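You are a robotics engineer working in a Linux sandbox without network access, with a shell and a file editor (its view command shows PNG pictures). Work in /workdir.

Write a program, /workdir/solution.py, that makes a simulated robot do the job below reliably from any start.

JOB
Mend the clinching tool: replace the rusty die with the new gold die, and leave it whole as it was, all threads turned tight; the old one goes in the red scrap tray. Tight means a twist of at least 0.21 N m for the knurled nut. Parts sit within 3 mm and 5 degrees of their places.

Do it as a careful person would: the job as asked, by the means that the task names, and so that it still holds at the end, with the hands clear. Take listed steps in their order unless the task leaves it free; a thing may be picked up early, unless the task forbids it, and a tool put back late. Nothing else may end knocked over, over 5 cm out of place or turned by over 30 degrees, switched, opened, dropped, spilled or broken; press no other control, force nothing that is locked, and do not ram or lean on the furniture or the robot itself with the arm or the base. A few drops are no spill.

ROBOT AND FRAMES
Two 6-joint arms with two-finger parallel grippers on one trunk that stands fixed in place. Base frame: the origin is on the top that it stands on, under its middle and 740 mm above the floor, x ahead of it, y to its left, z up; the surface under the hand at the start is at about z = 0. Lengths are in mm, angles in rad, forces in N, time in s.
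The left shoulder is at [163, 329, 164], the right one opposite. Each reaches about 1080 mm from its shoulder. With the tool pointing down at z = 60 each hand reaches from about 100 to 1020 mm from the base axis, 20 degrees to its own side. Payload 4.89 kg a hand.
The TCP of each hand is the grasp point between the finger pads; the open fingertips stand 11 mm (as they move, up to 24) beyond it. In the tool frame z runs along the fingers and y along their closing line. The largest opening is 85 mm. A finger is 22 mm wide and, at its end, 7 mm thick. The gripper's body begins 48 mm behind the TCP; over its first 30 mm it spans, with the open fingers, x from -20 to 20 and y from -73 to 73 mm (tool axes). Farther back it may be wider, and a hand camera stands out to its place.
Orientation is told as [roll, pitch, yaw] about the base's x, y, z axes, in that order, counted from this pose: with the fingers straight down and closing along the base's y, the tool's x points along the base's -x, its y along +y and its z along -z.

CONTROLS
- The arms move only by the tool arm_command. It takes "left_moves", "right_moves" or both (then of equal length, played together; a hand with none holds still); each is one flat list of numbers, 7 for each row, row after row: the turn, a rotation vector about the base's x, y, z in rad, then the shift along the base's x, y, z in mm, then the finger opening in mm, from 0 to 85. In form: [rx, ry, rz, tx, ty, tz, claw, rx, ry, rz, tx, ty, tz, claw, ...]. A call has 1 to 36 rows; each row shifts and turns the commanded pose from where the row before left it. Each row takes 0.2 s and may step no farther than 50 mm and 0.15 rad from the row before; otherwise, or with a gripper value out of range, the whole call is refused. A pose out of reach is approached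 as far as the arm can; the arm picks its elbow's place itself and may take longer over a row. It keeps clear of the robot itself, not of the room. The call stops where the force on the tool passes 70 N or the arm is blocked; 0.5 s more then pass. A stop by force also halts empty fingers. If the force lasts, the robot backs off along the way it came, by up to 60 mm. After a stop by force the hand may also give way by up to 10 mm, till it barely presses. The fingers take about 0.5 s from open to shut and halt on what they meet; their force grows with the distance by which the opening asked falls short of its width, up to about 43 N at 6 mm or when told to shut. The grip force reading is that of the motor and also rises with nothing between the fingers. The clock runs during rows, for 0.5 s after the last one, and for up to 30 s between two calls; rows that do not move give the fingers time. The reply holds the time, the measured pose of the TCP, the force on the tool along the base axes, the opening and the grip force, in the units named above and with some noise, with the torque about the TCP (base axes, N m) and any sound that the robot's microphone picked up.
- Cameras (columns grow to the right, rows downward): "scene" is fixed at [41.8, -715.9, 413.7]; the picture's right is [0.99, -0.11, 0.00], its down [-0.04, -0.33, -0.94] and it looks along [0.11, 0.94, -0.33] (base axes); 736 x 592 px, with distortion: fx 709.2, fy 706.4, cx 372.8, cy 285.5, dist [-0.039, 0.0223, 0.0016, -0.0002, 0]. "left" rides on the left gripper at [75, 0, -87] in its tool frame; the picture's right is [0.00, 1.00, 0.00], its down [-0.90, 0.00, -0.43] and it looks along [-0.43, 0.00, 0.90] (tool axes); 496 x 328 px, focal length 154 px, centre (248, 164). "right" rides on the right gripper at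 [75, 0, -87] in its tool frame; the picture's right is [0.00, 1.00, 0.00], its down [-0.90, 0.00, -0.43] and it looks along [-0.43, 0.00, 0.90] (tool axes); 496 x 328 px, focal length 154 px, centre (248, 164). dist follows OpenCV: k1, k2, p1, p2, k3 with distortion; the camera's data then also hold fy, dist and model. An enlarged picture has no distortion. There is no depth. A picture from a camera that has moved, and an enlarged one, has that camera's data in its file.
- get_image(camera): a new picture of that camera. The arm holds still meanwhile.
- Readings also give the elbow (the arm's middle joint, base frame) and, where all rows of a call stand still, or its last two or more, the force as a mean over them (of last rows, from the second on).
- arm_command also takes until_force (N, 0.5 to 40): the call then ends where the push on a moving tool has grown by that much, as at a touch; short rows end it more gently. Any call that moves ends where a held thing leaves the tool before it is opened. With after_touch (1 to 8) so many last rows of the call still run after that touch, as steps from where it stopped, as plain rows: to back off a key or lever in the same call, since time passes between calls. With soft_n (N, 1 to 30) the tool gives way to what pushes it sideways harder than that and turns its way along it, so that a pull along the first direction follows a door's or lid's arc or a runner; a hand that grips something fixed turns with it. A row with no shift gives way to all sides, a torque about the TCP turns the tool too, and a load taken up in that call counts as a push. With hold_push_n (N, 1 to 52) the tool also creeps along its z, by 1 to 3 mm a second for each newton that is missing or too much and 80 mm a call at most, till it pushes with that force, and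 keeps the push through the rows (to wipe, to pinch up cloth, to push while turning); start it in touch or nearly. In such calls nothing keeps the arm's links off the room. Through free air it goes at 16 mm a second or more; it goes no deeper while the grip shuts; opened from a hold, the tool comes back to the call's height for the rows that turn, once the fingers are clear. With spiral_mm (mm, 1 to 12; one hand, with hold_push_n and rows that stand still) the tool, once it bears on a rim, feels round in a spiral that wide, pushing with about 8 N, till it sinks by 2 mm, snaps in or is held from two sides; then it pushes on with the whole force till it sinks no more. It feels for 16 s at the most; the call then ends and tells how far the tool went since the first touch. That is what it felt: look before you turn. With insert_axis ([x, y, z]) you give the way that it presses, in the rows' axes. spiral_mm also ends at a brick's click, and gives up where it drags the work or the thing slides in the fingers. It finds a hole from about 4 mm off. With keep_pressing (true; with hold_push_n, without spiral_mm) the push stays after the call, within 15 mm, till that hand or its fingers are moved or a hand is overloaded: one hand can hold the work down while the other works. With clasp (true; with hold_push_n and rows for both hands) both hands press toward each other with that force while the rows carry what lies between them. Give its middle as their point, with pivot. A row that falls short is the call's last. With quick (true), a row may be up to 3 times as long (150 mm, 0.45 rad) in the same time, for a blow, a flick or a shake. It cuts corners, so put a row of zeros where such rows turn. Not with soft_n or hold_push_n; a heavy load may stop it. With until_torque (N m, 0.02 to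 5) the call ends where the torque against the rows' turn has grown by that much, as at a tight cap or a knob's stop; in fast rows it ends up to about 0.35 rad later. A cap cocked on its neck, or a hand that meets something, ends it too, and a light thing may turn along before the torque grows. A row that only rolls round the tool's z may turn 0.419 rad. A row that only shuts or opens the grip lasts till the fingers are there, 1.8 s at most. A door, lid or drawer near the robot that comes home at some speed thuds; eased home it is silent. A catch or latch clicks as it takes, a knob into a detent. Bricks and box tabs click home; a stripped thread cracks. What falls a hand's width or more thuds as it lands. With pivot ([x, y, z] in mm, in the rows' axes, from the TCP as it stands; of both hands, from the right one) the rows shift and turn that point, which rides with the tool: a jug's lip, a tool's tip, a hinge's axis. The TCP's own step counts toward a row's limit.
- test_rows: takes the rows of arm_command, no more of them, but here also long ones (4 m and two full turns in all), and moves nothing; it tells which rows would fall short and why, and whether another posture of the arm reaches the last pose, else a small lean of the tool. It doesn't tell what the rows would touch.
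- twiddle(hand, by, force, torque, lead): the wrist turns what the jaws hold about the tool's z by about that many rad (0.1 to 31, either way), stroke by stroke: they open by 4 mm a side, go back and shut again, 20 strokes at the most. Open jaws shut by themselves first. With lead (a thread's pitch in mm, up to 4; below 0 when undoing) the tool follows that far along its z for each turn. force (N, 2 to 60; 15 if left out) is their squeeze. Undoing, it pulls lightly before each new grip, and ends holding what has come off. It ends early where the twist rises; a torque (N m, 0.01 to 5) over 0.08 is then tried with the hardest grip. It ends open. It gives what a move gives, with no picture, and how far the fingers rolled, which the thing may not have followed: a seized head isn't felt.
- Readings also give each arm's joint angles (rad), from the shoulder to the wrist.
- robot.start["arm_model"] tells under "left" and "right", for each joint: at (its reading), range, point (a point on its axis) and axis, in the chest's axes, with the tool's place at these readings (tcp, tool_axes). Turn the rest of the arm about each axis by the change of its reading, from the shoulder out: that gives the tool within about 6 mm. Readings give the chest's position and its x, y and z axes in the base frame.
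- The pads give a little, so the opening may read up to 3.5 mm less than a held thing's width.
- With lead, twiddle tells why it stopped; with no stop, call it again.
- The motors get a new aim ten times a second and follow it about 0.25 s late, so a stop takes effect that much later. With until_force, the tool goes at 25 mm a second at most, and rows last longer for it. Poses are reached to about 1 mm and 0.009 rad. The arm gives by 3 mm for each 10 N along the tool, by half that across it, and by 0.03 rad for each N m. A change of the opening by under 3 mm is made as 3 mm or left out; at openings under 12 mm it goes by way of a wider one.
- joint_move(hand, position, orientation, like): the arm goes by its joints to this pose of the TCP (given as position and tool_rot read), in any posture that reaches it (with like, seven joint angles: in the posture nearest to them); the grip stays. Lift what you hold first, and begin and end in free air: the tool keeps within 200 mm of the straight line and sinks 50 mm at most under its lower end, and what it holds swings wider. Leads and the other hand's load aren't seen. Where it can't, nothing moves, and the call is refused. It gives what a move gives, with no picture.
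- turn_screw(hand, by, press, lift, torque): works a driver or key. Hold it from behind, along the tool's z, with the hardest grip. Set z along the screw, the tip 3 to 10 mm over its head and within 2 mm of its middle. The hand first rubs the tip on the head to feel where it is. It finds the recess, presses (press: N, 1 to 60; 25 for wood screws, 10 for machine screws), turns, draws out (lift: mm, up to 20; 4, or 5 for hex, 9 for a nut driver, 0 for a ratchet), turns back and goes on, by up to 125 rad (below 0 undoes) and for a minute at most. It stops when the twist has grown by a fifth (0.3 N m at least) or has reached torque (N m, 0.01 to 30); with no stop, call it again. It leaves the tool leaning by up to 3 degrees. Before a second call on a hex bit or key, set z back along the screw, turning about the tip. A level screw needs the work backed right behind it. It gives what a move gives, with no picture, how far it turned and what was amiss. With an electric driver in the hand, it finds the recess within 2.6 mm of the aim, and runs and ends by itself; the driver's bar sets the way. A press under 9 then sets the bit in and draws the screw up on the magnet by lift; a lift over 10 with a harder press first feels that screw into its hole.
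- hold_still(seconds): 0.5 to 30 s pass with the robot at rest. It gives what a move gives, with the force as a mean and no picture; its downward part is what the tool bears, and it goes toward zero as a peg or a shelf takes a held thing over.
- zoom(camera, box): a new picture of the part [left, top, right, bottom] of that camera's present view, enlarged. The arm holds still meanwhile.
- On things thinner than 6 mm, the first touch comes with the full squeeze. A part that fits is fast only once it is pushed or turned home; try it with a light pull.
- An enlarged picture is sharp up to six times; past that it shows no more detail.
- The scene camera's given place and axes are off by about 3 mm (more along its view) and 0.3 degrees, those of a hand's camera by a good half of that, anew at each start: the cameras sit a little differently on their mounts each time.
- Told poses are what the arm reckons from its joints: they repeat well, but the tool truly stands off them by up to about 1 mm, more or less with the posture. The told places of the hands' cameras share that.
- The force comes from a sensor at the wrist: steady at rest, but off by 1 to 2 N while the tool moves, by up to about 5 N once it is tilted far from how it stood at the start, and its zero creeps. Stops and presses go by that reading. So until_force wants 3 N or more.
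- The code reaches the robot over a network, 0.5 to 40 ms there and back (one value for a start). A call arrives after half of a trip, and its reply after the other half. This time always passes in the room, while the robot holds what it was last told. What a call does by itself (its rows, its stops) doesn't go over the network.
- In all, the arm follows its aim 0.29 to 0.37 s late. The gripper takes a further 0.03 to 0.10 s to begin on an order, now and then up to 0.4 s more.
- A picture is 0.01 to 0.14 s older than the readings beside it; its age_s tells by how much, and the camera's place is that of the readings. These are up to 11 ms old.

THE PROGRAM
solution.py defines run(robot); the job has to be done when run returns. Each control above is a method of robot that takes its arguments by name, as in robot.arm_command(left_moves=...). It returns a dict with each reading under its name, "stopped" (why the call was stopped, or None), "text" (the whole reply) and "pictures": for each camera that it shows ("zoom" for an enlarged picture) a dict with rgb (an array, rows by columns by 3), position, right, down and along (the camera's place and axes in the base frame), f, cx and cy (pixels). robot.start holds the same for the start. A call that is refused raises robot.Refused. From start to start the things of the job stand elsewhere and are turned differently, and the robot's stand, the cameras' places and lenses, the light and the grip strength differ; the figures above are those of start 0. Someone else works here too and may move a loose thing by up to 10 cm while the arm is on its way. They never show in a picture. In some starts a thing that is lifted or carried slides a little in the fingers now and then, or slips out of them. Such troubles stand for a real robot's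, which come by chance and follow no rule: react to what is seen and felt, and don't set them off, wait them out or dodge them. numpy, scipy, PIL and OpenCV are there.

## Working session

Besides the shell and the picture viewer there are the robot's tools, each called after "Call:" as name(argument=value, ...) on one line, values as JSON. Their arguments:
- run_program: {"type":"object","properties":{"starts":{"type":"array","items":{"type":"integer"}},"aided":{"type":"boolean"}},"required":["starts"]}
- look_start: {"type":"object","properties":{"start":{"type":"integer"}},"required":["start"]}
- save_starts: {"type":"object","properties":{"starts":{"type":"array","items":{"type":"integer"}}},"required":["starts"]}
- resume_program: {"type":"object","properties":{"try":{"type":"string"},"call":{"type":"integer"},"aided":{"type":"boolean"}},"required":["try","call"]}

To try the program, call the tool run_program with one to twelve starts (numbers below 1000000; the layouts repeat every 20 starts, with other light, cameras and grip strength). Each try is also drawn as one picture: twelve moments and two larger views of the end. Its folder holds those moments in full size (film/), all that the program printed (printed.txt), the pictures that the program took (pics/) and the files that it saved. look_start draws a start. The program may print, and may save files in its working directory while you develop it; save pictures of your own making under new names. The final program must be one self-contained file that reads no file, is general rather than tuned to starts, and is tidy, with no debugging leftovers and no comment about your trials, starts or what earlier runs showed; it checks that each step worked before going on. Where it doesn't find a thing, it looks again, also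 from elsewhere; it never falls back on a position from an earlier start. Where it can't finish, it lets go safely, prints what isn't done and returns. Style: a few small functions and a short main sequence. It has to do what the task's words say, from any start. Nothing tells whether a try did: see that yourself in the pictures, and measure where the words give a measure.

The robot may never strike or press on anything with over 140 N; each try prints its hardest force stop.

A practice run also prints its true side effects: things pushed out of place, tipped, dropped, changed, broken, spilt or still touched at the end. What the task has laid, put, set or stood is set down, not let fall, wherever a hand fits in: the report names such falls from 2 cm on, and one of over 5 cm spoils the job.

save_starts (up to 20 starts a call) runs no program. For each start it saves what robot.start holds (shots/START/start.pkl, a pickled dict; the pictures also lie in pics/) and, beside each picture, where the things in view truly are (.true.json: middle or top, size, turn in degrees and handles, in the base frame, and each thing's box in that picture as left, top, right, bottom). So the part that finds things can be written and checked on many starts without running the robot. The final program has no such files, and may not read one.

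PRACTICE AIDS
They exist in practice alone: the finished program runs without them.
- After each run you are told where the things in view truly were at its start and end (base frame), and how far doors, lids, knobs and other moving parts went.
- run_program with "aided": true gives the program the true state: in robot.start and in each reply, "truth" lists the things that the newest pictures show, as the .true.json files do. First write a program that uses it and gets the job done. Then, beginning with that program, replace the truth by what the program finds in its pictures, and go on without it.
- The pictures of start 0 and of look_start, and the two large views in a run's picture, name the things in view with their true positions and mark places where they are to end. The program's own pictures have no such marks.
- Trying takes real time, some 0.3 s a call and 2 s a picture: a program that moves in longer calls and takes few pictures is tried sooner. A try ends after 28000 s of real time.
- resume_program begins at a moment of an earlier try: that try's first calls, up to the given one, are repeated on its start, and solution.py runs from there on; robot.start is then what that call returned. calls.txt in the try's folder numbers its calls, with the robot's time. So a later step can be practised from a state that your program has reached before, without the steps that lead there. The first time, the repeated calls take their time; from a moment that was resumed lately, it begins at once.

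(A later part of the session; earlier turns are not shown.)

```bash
        """The name of the colour of each pixel."""
        tone = tones(pic)
        if self.table_tone is None:
            self.table_tone = np.median(tone[:len(tone) // 2], (0, 1))
        tone -= self.table_tone
        nearest = norm(tone[:, :, None, :2] - np.array(list(TONES.values())), axis=-1).argmin(-1)
        dark = tone[..., 2] < -1
        patches = cv2.connectedComponents(dark.astype(np.uint8))[1]
        fingers = dark & np.isin(patches, patches[-1])
        return np.select([fingers, dark], ["finger", "grey"], np.array(list(TONES))[nearest])

    def overlook(self, view):
        self.travel(np.r_[view, 0, 0, 0], None if self.held else 85)
        pic = self.hand.picture()
        self.table |= sample(self.colours(pic) == "table", project(pic, GRID)) > 0.5
        return pic

    def views(self, thing):
        """Wide pictures for finding a thing again: from over its last place, then from farther up."""
        x, y = thing.pose[:2, 3]
        for view in [(x + 40, y, 240), *VIEWS]:
            if self.hand.reaches(np.r_[view, 0, 0, 0]):
                yield self.overlook(view)

    def spot(self, thing, pics):
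        """Finds one of the large things in wide pictures. Tells whether it did."""
        found = []
        for pic in pics:
            names = self.colours(pic)
            own = np.isin(names, ["grey", "blue", "red"] if thing is self.base else [thing.colour])
            votes = np.where(own, 1, np.where(names == "finger", 0, -1))
            if thing is self.leaflet:
                pose, rating = match_box(sample(votes, project(pic, GRID)), *thing.size, np.arange(-0.8, 0.8, 0.03), True)
                pose = pose @ frame(x=-20, pitch=np.arctan2(135, 265))
            else:
                pose, rating = match_box(sample(votes, project(pic, GRID + 18 * Z)), *thing.size, np.arange(0, np.pi, 0.05))
            found.append((pose, rating, pic))
        pose, rating, pic = best_of(found)
        log("spot", thing, pose, rating)  #D
        if rating > 0.5:
            if thing in (self.block, self.tray):
                pose, _ = fit([pic], thing.shape, pose, [16 * X, 16 * Y], [0.07 * Z])
                log("spot fit", thing, pose, _, pic)  #D
            if thing is self.block:
                pose = self.hole_end_first(pose, pic)
            self.settle(thing, pose)
        return rating > 0.5

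    def hole_end_first(self, pose, pic):
        """Turns the block's pose so that its hole is at the end that looks least like plain wood."""
        ends = [pose, pose @ frame(yaw=np.pi)]
        if self.block.pose is not None:
            return min(ends, key=lambda end: norm(end[:3, 0] - self.block.pose[:3, 0]))
        patch = square(8, 1) + [-75, 0, 26]
        return min(ends, key=lambda end: sample(tones(pic)[..., 2], project(pic, apply(end, patch))).min())

    def blobs(self, part, pic):
        """Places on the table where something of a part's size lies that is no known thing, likeliest first."""
        names = self.colours(pic)
        strange = ~np.isin(names, ["table", "finger"]) & ~np.any([silhouette(pic, t) for t in self.others(part)], 0)
        pixels = project(pic, GRID + 12 * Z)
        own, bare = (sample(names == name, pixels) for name in (part.colour, "table"))
        count, patches = cv2.connectedComponents((sample(strange, pixels) > 0.5).astype(np.uint8))
        found = []
        for k in np.flatnonzero(np.bincount(patches.ravel()) * CELL ** 2 > 200)[1:]:
            patch = patches == k
            rim = (cv2.dilate(patch.astype(np.uint8), np.ones((7, 7))) > 0) & ~patch
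            if patch.sum() * CELL ** 2 < 5 * np.prod(part.size) and own[patch].mean() > 0.2 and bare[rim].mean() > 0.4:
                found.append((GRID[patch].mean(0), own[patch].sum() * bare[rim].mean() ** 2))
        note("blobs", part.name, [(p[:2].round(), round(float(r))) for p, r in found])  #D
        return [place for place, _ in sorted(found, key=lambda pair: -pair[1])]

    def survey(self):
        """Finds the things from above."""
        pics = [self.overlook(VIEWS[0])]
        for view in VIEWS[1:]:
            pics.append(self.overlook(view))
            if all(thing.pose is not None or self.spot(thing, pics) for thing in self.things[:4]):
                self.note_tool(self.base.pose)
                for place in (place for pic in pics for place in self.blobs(self.new_die, pic)):
                    self.new_die.pose = frame(*place)
                    self.new_die.place = Place(self.new_die.pose)
                    return
        raise Failed("the " + next(thing.name for thing in self.things if thing.pose is None) + " was not found")

    def note_tool(self, pose):
        for part, home in self.homes.items():
            part.place = home
        self.settle(self.base, pose)

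    def measure_tool(self):
        """Measures the tool from two opposite sides, which also shows how far off the camera sits."""
        whole = [Box(150, 36, 44, 56), Tube(15, 56, 86), Tube(14, 86, 98, 0, 1)]
        whole += [Tube(13.8, 61.8, 73, 4.4, 0.9, x) for x in (-60, 60)]
        seen = []
        for yaw in (0, np.pi):
            self.travel(np.r_[self.base.pose[:2, 3], 145, 0, 0, yaw])
            pic = self.hand.picture(apply(self.base.pose, 60 * Z), 66)
            pose, rating = fit([pic], whole, self.base.pose, [14 * X, 14 * Y], [0.1 * Z])
            pose, rating = fit([pic], whole, pose, [5 * X, 3 * Y, 8 * Z], [0.03 * Z])
            log("tool", self.base, pose, rating, pic, whole)  #D
            if rating < GOOD_FIT:
                raise Failed("the tool was not recognised")
            seen.append((pose, self.hand.pose))
        middle = np.mean([pose[:3, 3] for pose, _ in seen], 0) * [1, 1, 0]
        self.hand.camera_error = np.mean([(middle - pose[:3, 3]) @ hand[:3, :3] for pose, hand in seen], 0)
        self.note_tool(frame(*middle, yaw=np.angle(sum(np.exp(1j * heading(pose)) for pose, _ in seen))))
        note("camera", self.hand.camera_error)  #D

    def measure(self, part, pose, reach, rise=0):
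        """Measures a part below the hand, within so far of a pose across and in height."""
        pic = self.hand.picture(apply(pose, part.middle), part.radius + reach)
        turns = [] if part.round and abs(pose[2, 2]) > 0.99 else [0.012 * reach * Z]
        found, rating = fit([pic], part.shape, pose, [reach * X, reach * Y] + [rise * Z] * (rise > 0), turns, part.middle)
        log("measure", part, found, rating, pic, ref=pose)  #D
        if rating < GOOD_FIT:
            part.place = None
            raise Failed(f"the {part.name} is not where it should be")
        part.pose = found

    def measure_grip(self):
        """Looks how the part lies in the fingers now."""
        part, pose, (x, y, z) = self.held, self.hand.pose @ self.grip, self.hand.pose[:3, :3].T
        pic = self.hand.picture(apply(pose, part.middle), part.radius + 8)
        kept, kept_rating = fit([pic], part.shape, pose, [0.8 * x, 0.8 * y])
        slid, rating = fit([pic], part.shape, pose, [7 * x, y, 7 * z], [0.3 * y], apply(inv(self.grip), (6 - TIP) * Z))
        log("kept", part, kept, kept_rating, pic, ref=pose, hand=self.hand.pose)  #D
        log("slid", part, slid, rating, ref=pose, hand=self.hand.pose)  #D
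        self.grip = inv(self.hand.pose) @ (slid if rating > kept_rating + 0.04 else kept)

    def confirm(self, carrier):
        """Measures the block by its hole, or the tray, below the hand; finds it anew where it has moved."""
        shape = [Tube(7.25, 25.9, 26, x=-75)] if carrier is self.block else carrier.shape
        pic = self.hand.picture(*((apply(carrier.pose, [-75, 0, 26]), 28) if carrier is self.block else ()))
        pose, rating = fit([pic], shape, carrier.pose, [12 * X, 12 * Y])
        log("confirm", carrier, pose, rating, pic, shape, ref=carrier.pose)  #D
        if rating < (0.5 if carrier is self.block else 0.2):
            any(self.spot(carrier, [pic]) for pic in self.views(carrier))
            raise Failed(f"the {carrier.name} is not where it was")
        self.settle(carrier, pose)

    def suspects(self, part):
        """Places at which to look closely for a lost part, likeliest first."""
        last = apply(part.pose, part.middle) * [1, 1, 0]
        for k, pic in enumerate(self.views(part)):
            for carrier in (self.block, self.tray):
                if k == 0 and carrier.gap(last) < 20:
                    self.spot(carrier, [pic])
            yield from self.blobs(part, pic)[:2]
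            yield from [self.hole.pose[:3, 3] * [1, 1, 0]] if part is self.punch and self.block.gap(last) < 20 else []
            yield last
        for thing, xs in ((self.base, (0, -85, 85)), (self.tray, (-35, 35)), (self.block, (-55, 55))):
            yield from apply(thing.pose, np.outer(xs, X))

    def find(self, part):
        """Finds a part that is not where it was, however it lies."""
        tried = []
        for spot in self.suspects(part):
            if all(norm(spot - other) > 25 for other in tried):
                tried.append(spot)
                if self.examine(part, spot):
                    return
        raise Failed(f"the {part.name} was not found")

    def examine(self, part, spot):
        """Looks at a spot from two sides for a part in any pose. Tells whether it is there."""
        pics, yaws = [], []
        for grip in (grip_on(self.sleeve, lean) for lean in LEANS[:3]):
            for spin in self.stances(self.sleeve, frame(*spot[:2], 100), grip) if len(pics) < 2 else ():
                goal = goal_for(frame(*spot[:2], 80) @ spin, grip)
                if all(abs(np.sin((goal[5] - yaw) / 2)) > 0.7 for yaw in yaws):
                    self.travel(goal, 85)
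                    pics.append(self.hand.picture(spot + 20 * Z, part.radius + 50))
                    yaws.append(goal[5])
                if len(pics) == 2:
                    break
        places = [place for place in self.sockets(part) if norm((place.pose[:3, 3] - spot)[:2]) < 60]
        starts = [place.pose @ frame(z=z) for place in places for z in (0, 10, 20)]
        dump(self, part, spot, pics)  #D
        for tilts in (part.rests, np.arange(0.4, 3, 0.4) if part.round else (0.12, 0.25, 0.4)) if pics else ():
            starts += likely_poses(pics, part, spot, self.others(part), tilts)
            pose, rating = best_of([fit(pics, part.shape, start, [4 * X, 4 * Y, 7 * Z], [
                0.25 * axis for axis in start[:3, :2 if part.round else 3].T], part.middle) for start in starts])
            log("examine", part, pose, rating, pics[-1])  #D
            if rating > 0.36:
                self.note_pose(part, pose, places)
                return True
            starts = []
        return False

    def sockets(self, part):
        """The places into which a part fits."""
        places = [self.thread_starts.get(part), self.homes.get(part, self.seat), self.hole if part is self.punch else None]
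        return [place for place in places if place]

    def note_pose(self, part, pose, places):
        """Takes a measured pose as one of the places, as level rest on the table, or as it is."""
        for place in places:
            if norm((pose - place.pose)[:3, 3]) < 2.5 and tilt(pose) < 0.08:
                part.pose, part.place = place.pose, place
                return
        if part.round:
            pose = frame(*pose[:3, 3], pitch=tilt(pose), yaw=np.arctan2(pose[1, 2], pose[0, 2]))
        for pitch in part.rests:
            rest = part.resting(*apply(pose, part.middle)[:2], pitch, heading(pose @ frame(pitch=-tilt(pose))))
            if abs(tilt(pose) - pitch) < 0.1 and abs(apply(rest, part.middle) - apply(pose, part.middle))[2] < 2.5:
                pose = rest
        in_tray = (np.abs(apply(inv(self.tray.pose) @ pose, part.middle)) < [66, 51, 30]).all()
        part.pose = pose
        part.place = self.scrap if in_tray and part is self.old_die else Place(pose)

    # handling

    def free_place(self, part, grip, pitch=0.0):
        """The nearest place to the tool on the bare table with room for a part and the fingers."""
        room = cv2.distanceTransform(self.table.astype(np.uint8), cv2.DIST_L2, 3) * CELL + 15
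        room = np.min([room] + [thing.gap(GRID + 5 * Z) for thing in self.others(part)], 0)
        span = np.ones((1, int((part.size[0] - part.size[1]) / CELL) + 1))
        spots = GRID[(cv2.erode(room, span) > 62) & (norm(GRID, axis=-1) > 190)]
        for x, y, _ in spots[np.argsort(norm(spots - self.base.pose[:3, 3], axis=1))][::60][:12]:
            place = Place(part.resting(x, y, pitch, np.pi / 2))
            if self.stance(part, place.pose, grip) is not None:
                return place
        return None

    def next_place(self, part, grip, place):
        """Where a part held so can go: to its place or, held too askew for that, to a rest on the way."""
        if tilt(grip) > np.pi / 2:
            return self.free_place(part, grip, part.rests[1])
        if tilt(grip) > 0.6 and place is not self.scrap:
            place = self.hole if part is self.punch else None
        if place is None:
            return self.free_place(part, grip)
        return place if self.stance(part, place.pose, grip) is not None else None

    def pick(self, part, place):
        """Grips a part so that the hand can take it on towards a place, and lifts it clear."""
        for lean in LEANS if part.round else LEANS[:3]:
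            grip = grip_on(part, lean)
            spin = self.stance(part, part.pose, grip)
            if spin is not None and self.next_place(part, grip, place):
                break
        else:
            part.place = None
            raise Failed(f"the {part.name} or its place is out of reach")
        self.travel(goal_for(part.pose @ spin, grip), part.size[1] + 14)
        note("pick", part.name, "lean", lean, "at", self.hand.aim)  #D
        self.measure(part, part.pose, 2 if part.place.carrier is self.base else 10)
        goal = goal_for(part.pose @ spin, grip, self.hand.aim[5])
        self.hand.move(at_height(goal, self.hand.aim[2]))
        self.hand.move(goal, step=5, until_force=8)
        if self.hand.at[2] < goal[2] + 3:
            self.hand.move(claw=0)
        state("gripped", self.hand, goal)  #D
        self.held, self.grip, was, part.place = part, grip, part.place, None
        self.grip[[0, 2], 3] += apply(inv(self.hand.pose), goal[:3])[[0, 2]]
        if abs(self.hand.width - part.size[1]) > 3:
            self.release()
            raise Failed(f"the fingers did not get the {part.name}")
        for _ in range(2):
            lifted = self.rise(until_force=25)
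            state("lifted", self.hand)  #D
            self.check_grip()
            if lifted:
                return
        self.release()
        part.place = self.homes[part] if was is self.thread_starts.get(part) else None
        raise Failed(f"the {part.name} is stuck")

    def check_grip(self):
        part = self.held
        if part and abs(self.hand.width - part.size[1]) > 4:
            if self.hand.width > 5:
                self.hand.move(at_height(self.hand.aim, TIP), step=5, until_force=4)
            self.release()
            raise Failed(f"the {part.name} slipped")

    def release(self):
        part, self.held = self.held, None
        part.pose = self.hand.pose @ self.grip
        self.hand.move(claw=part.size[1] + 12)
        self.rise()

    def lower(self, goal, feel):
        """Lowers the held part till it bears, feeling for the way in if asked. Tells whether it is down."""
        self.hand.move(at_height(goal, self.hand.aim[2] - CLEAR / 2))
        self.hand.move(raised(goal, -5), step=4, until_force=5)
        state("lowered", self.hand, goal)  #D
        self.check_grip()
        if feel and self.hand.at[2] > goal[2] + 1.5:
            self.hand.move(hold_push_n=10, spiral_mm=3, insert_axis=[0, 0, -1])
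            self.hand.aim = self.hand.at
            state("felt", self.hand, goal)  #D
            self.check_grip()
        return self.hand.at[2] < goal[2] + 2.5

    def put(self, place):
        """Sets the held part down in a place, lets go and sees that it stands there."""
        part, loose = self.held, place.carrier in (self.block, self.tray)
        spin = self.stance(part, place.pose, self.grip)
        if spin is None:
            raise Failed(f"the place for the {part.name} is out of reach")
        goal = goal_for(place.pose @ spin, self.grip)
        self.travel(goal, floor=(goal[2] - place.pose[2, 3] + place.carrier.top + CLEAR) if loose else 0)
        if loose:
            self.confirm(place.carrier)
        self.measure_grip()
        goal = goal_for(place.pose @ spin, self.grip, self.hand.aim[5])
        if not self.lower(goal, feel=place.carrier in (self.base, self.block)):
            self.rise(until_force=25)
            self.check_grip()
            raise Failed(f"the {part.name} did not go into its place")
        self.release()
        self.measure(part, place.pose, 2 if place.carrier is self.base else 8)
        part.place = place

    def bring(self, part, place=None):
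        """Takes a part to a place, or to a free one on the table, and tries anew where a step fails."""
        for _ in range(10):
            try:
                if not self.held and part.place is None:
                    self.find(part)
                if part.place is place:
                    return
                if part in self.nuts and part.place is self.homes[part]:
                    self.unscrew(part)
                if not self.held:
                    self.pick(part, place)
                target = self.next_place(part, self.grip, place)
                if target is None:
                    raise Failed(f"there is no place in reach for the {part.name}")
                self.put(target)
                if target is place or place is None and tilt(target.pose) < 0.1:
                    return
            except Failed as failure:
                trouble = failure
                note("TROUBLE", trouble)  #D
        raise Failed(f"the {part.name} could not be brought to its place")

    # threads

    def over_nut(self, nut):
        """Brings the open fingers round a nut on its stud."""
        goal = raised(goal_for(self.homes[nut].pose, grip_on(nut, 0)), 3)
        goal[5] = np.pi / 2
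        self.travel(goal, 42)
        if not self.hand.move(goal, step=5, until_force=8):
            self.rise()
            raise Failed(f"the fingers did not get round the {nut.name}")
        return goal

    def stroke(self, goal, by, **options):
        """Grips a nut anew and turns it by so much, following its thread. Tells whether it got through."""
        start = np.r_[goal[:5], self.hand.middle_yaw - by / 2]
        self.hand.move(claw=38)
        self.hand.move(start, turn=0.41)
        if norm(self.hand.at[:3] - start[:3]) > 0.8 or abs(self.hand.at[5] - start[5]) > 0.1:
            self.hand.move(start, turn=0.41)
        self.hand.move(claw=0)
        if abs(self.hand.width - 28) > 3:
            self.leave_nut()
            raise Failed("the nut is not between the fingers")
        return self.hand.move(start + [0, 0, PITCH * by / TURN - 0.5 * (by < 0), 0, 0, by], turn=0.41, **options)

    def leave_nut(self):
        self.hand.move(claw=42)
        self.hand.move(raised(self.hand.aim, 32), step=10)

    def unscrew(self, nut):
        """Undoes a nut till it follows a light pull, and leaves it on its stud."""
        goal = self.over_nut(nut)
        for k in range(12):
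            self.stroke(goal, 5.6)
            state("undone", self.hand)  #D
            turned = self.hand.aim
            if self.hand.move(raised(turned, 5), step=1, until_force=7):
                self.hand.move(turned, step=2, until_force=5)
                self.leave_nut()
                nut.place = self.thread_starts[nut]
                nut.pose = nut.place.pose
                return
        self.leave_nut()
        raise Failed(f"the {nut.name} does not come off")

    def tighten(self, nut):
        """Runs a nut down its stud, turns it on in small steps till it is tight, and sees that it is seated."""
        goal = self.over_nut(nut)
        for _ in range(12):
            if self.stroke(goal, -5.6, until_torque=0.12):
                state("done up", self.hand)  #D
                continue
            state("seated", self.hand)  #D
            self.stroke(goal, -0.05)
            twists = []
            while len(twists) < 25 and sum(twists[-2:]) < 2 * TIGHT:
                self.hand.move(self.hand.aim - [0, 0, 0, 0, 0, 0.04])
                twists.append(self.hand.twist)
            note("twists", twists)  #D
            if sum(twists[-2:]) >= 2 * TIGHT:
                self.leave_nut()
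                self.measure(nut, self.homes[nut].pose, 0.5, 9)
                nut.place = self.homes[nut]
                if nut.pose[2, 3] > nut.place.pose[2, 3] + 2:
                    raise Failed(f"the {nut.name} binds before it is seated")
                return
        self.leave_nut()
        raise Failed(f"the {nut.name} does not get tight")

    def fasten(self, nut):
        for tries_left in (2, 1, 0):
            self.bring(nut, self.thread_starts[nut])
            try:
                return self.tighten(nut)
            except Failed:
                if not tries_left:
                    raise

    def withdraw(self):
        """Sets down what the hand still holds and takes the hand clear."""
        if self.held:
            self.hand.move(at_height(self.hand.aim, TIP), step=5, until_force=4)
            self.release()
        self.hand.move(claw=max(self.hand.claw, 42))
        self.hand.move(at_height(self.hand.aim, max(self.hand.aim[2], 260)))


def run(robot):
    bench = Bench(robot)
    first, second = bench.nuts
    steps = [("move the left arm aside", swing_aside, Hand(robot, "left")),
             ("find the things", bench.survey),
             ("measure the tool", bench.measure_tool),
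             ("take out the punch", bench.bring, bench.punch, bench.hole),
             ("take off the sleeve", bench.bring, bench.sleeve),
             ("take off the first nut", bench.bring, first),
             ("take off the second nut", bench.bring, second),
             ("take off the bridge", bench.bring, bench.bridge),
             ("scrap the rusty die", bench.bring, bench.old_die, bench.scrap),
             ("seat the gold die", bench.bring, bench.new_die, bench.seat),
             ("put on the bridge", bench.bring, bench.bridge, bench.homes[bench.bridge]),
             ("tighten the first nut", bench.fasten, first),
             ("tighten the second nut", bench.fasten, second),
             ("put on the sleeve", bench.bring, bench.sleeve, bench.homes[bench.sleeve]),
             ("put in the punch", bench.bring, bench.punch, bench.homes[bench.punch])]
    try:
        while steps:
            _, step, *arguments = steps[0]
            note("=====", _)  #D
            step(*arguments)
            steps.pop(0)
        print("The tool is mended.")
    except (Failed, robot.Refused) as trouble:
        print(f"Stopped: {trouble}. Not done: " + ", ".join(step[0] for step in steps))
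    bench.withdraw()
E
cat >> debug.py <<'E'
def dump(bench, part, spot, pics):
    _pk.dump(dict(name=part.name, spot=spot, pics=[{k: v for k, v in p.items() if isinstance(k, str)} for p in pics], poses={t.name: t.pose for t in bench.things}, truth=SPY.truth), open(f'e{SPY.n:04d}.pkl', 'wb'))
E
python3 - <<'E'
s=open('/workdir/dev/debug.py').read()
s=s.replace("_pk.dump(dict(pic=pic,","_pk.dump(dict(pic={k: v for k, v in pic.items() if isinstance(k, str)},")
s=s.replace("f'yaw {np.degrees(heading(pose)):.1f}', f'r","f'yaw {np.degrees(heading(pose)):.1f}', f'tilt {np.degrees(tilt(pose)):.0f}' if tilt(pose) > .02 else '', f'r")
open('/workdir/dev/debug.py','w').write(s)
E
python3 build.py dev
cat > t4.py <<'E'
import main as M, pickle, glob, json, numpy as np, time
np.set_printoptions(precision=1,suppress=True)
M.log=lambda *a,**k:None; M.note=lambda *a,**k: print('   ',*a)
class R: pass
for d in sorted(glob.glob('/workdir/runs/012_*')):
    T=json.load(open(d+'/T.json')); r=R(); r.start=pickle.load(open(f'/workdir/shots/{int(d[-2:])%20}/start.pkl','rb'))
    b=M.Bench(r); pics=[pickle.load(open(f'{d}/{n}.pkl','rb')) for n in('sA','sB')]
    pics=[dict(p,**{k:np.array(p[k]) for k in('position','right','down','along')}) for p in pics]
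    for th,n in ((b.base,'guide bridge'),(b.leaflet,'leaflet'),(b.block,'parts block'),(b.tray,'red scrap tray')):
        t=time.time(); ok=b.spot(th,pics); P=th.pose
        c=P[:3,3] if th is not b.leaflet else P[:3,3]+96*np.array([np.cos(M.heading(P)),np.sin(M.heading(P)),0])
        print(d[-2:],n,ok,(c-T[n]['centre'])[:2] if n in T else c, round(np.degrees(M.heading(P)),1),round(time.time()-t,1),end=' | ')
    print(); b.note_tool(b.base.pose)
    for p in pics: b.blobs(b.new_die,p); b.blobs(M.Thing('x','grey',(28,28),b.sleeve.shape),p)
    print(T['gold die']['centre'])
E
python3 t4.py
```

```text
22 guide bridge True [ 2. -2.] 88.8 1.1 | 22 leaflet True [-2.1 16. ] 2.3 0.6 | 22 parts block True [1.5 0.7] 89.6 0.9 | 22 red scrap tray True [ 4.4 -7.1] 126.9 0.9 | 
    blobs gold die [(array([178., 103.]), 48)]
    blobs x []
    blobs gold die [(array([173., 103.]), 58)]
    blobs x []
[176.0, 104.0, 13.0]
26 guide bridge True [-4. -3.] 91.7 1.0 | 26 leaflet True [-2.1  8. ] 2.3 0.7 | 26 parts block True [-1.6  0.5] 89.9 0.9 | 26 red scrap tray True [-2.5 -2.4] 75.6 1.1 | 
    blobs gold die [(array([426., 174.]), 50)]
    blobs x []
    blobs gold die [(array([423., 175.]), 47)]
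    blobs x []
[421.0, 174.0, 13.0]
29 guide bridge True [ 4. -1.] 88.8 1.1 | 29 leaflet True [-0.2  3.3] 4.0 0.7 | 29 parts block True [ 3.6 -5.8] 89.6 0.9 | 29 red scrap tray True [ 171.9 -259.1    0. ] 120.6 1.0 | 
    blobs gold die [(array([197., 352.]), 63)]
    blobs x []
    blobs gold die [(array([195., 352.]), 73)]
    blobs x []
[193.0, 352.0, 13.0]
30 guide bridge True [0. 2.] 91.7 1.0 | 30 leaflet True [-2.1 20. ] 2.3 0.6 | 30 parts block True [0.  1.5] 90.0 0.9 | 30 red scrap tray True [-0.1  1. ] 100.9 0.9 | 
    blobs gold die [(array([ 13., 280.]), 63)]
    blobs x []
    blobs gold die []
    blobs x [(array([ 632., -375.]), 9), (array([ 697., -166.]), 3), (array([ 710., -194.]), 6)]
[15.0, 276.0, 13.0]
33 guide bridge True [0. 3.] 88.8 1.1 | 33 leaflet True [-1.8  6.6] 12.6 0.7 | 33 parts block True [2.9 2.3] 90.2 0.9 | 33 red scrap tray True [-20.5  14.4] 24.9 1.0 | 
    blobs gold die [(array([203., 145.]), 50)]
    blobs x [(array([ 318., -398.]), 76)]
    blobs gold die [(array([201., 147.]), 48)]
    blobs x [(array([ 314., -393.]), 76)]
[201.0, 142.0, 13.0]
34 guide bridge True [-4.  3.] 88.8 1.0 | 34 leaflet True [-3.   3.5] -1.1 0.7 | 34 parts block True [ 0.8 -0.6] 89.4 0.9 | 34 red scrap tray True [ 230.2 -291.6    0. ] 127.1 1.0 | 
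    blobs gold die [(array([290., 244.]), 50)]
    blobs x []
    blobs gold die []
    blobs x [(array([288., 245.]), 80)]
[289.0, 242.0, 13.0]
```

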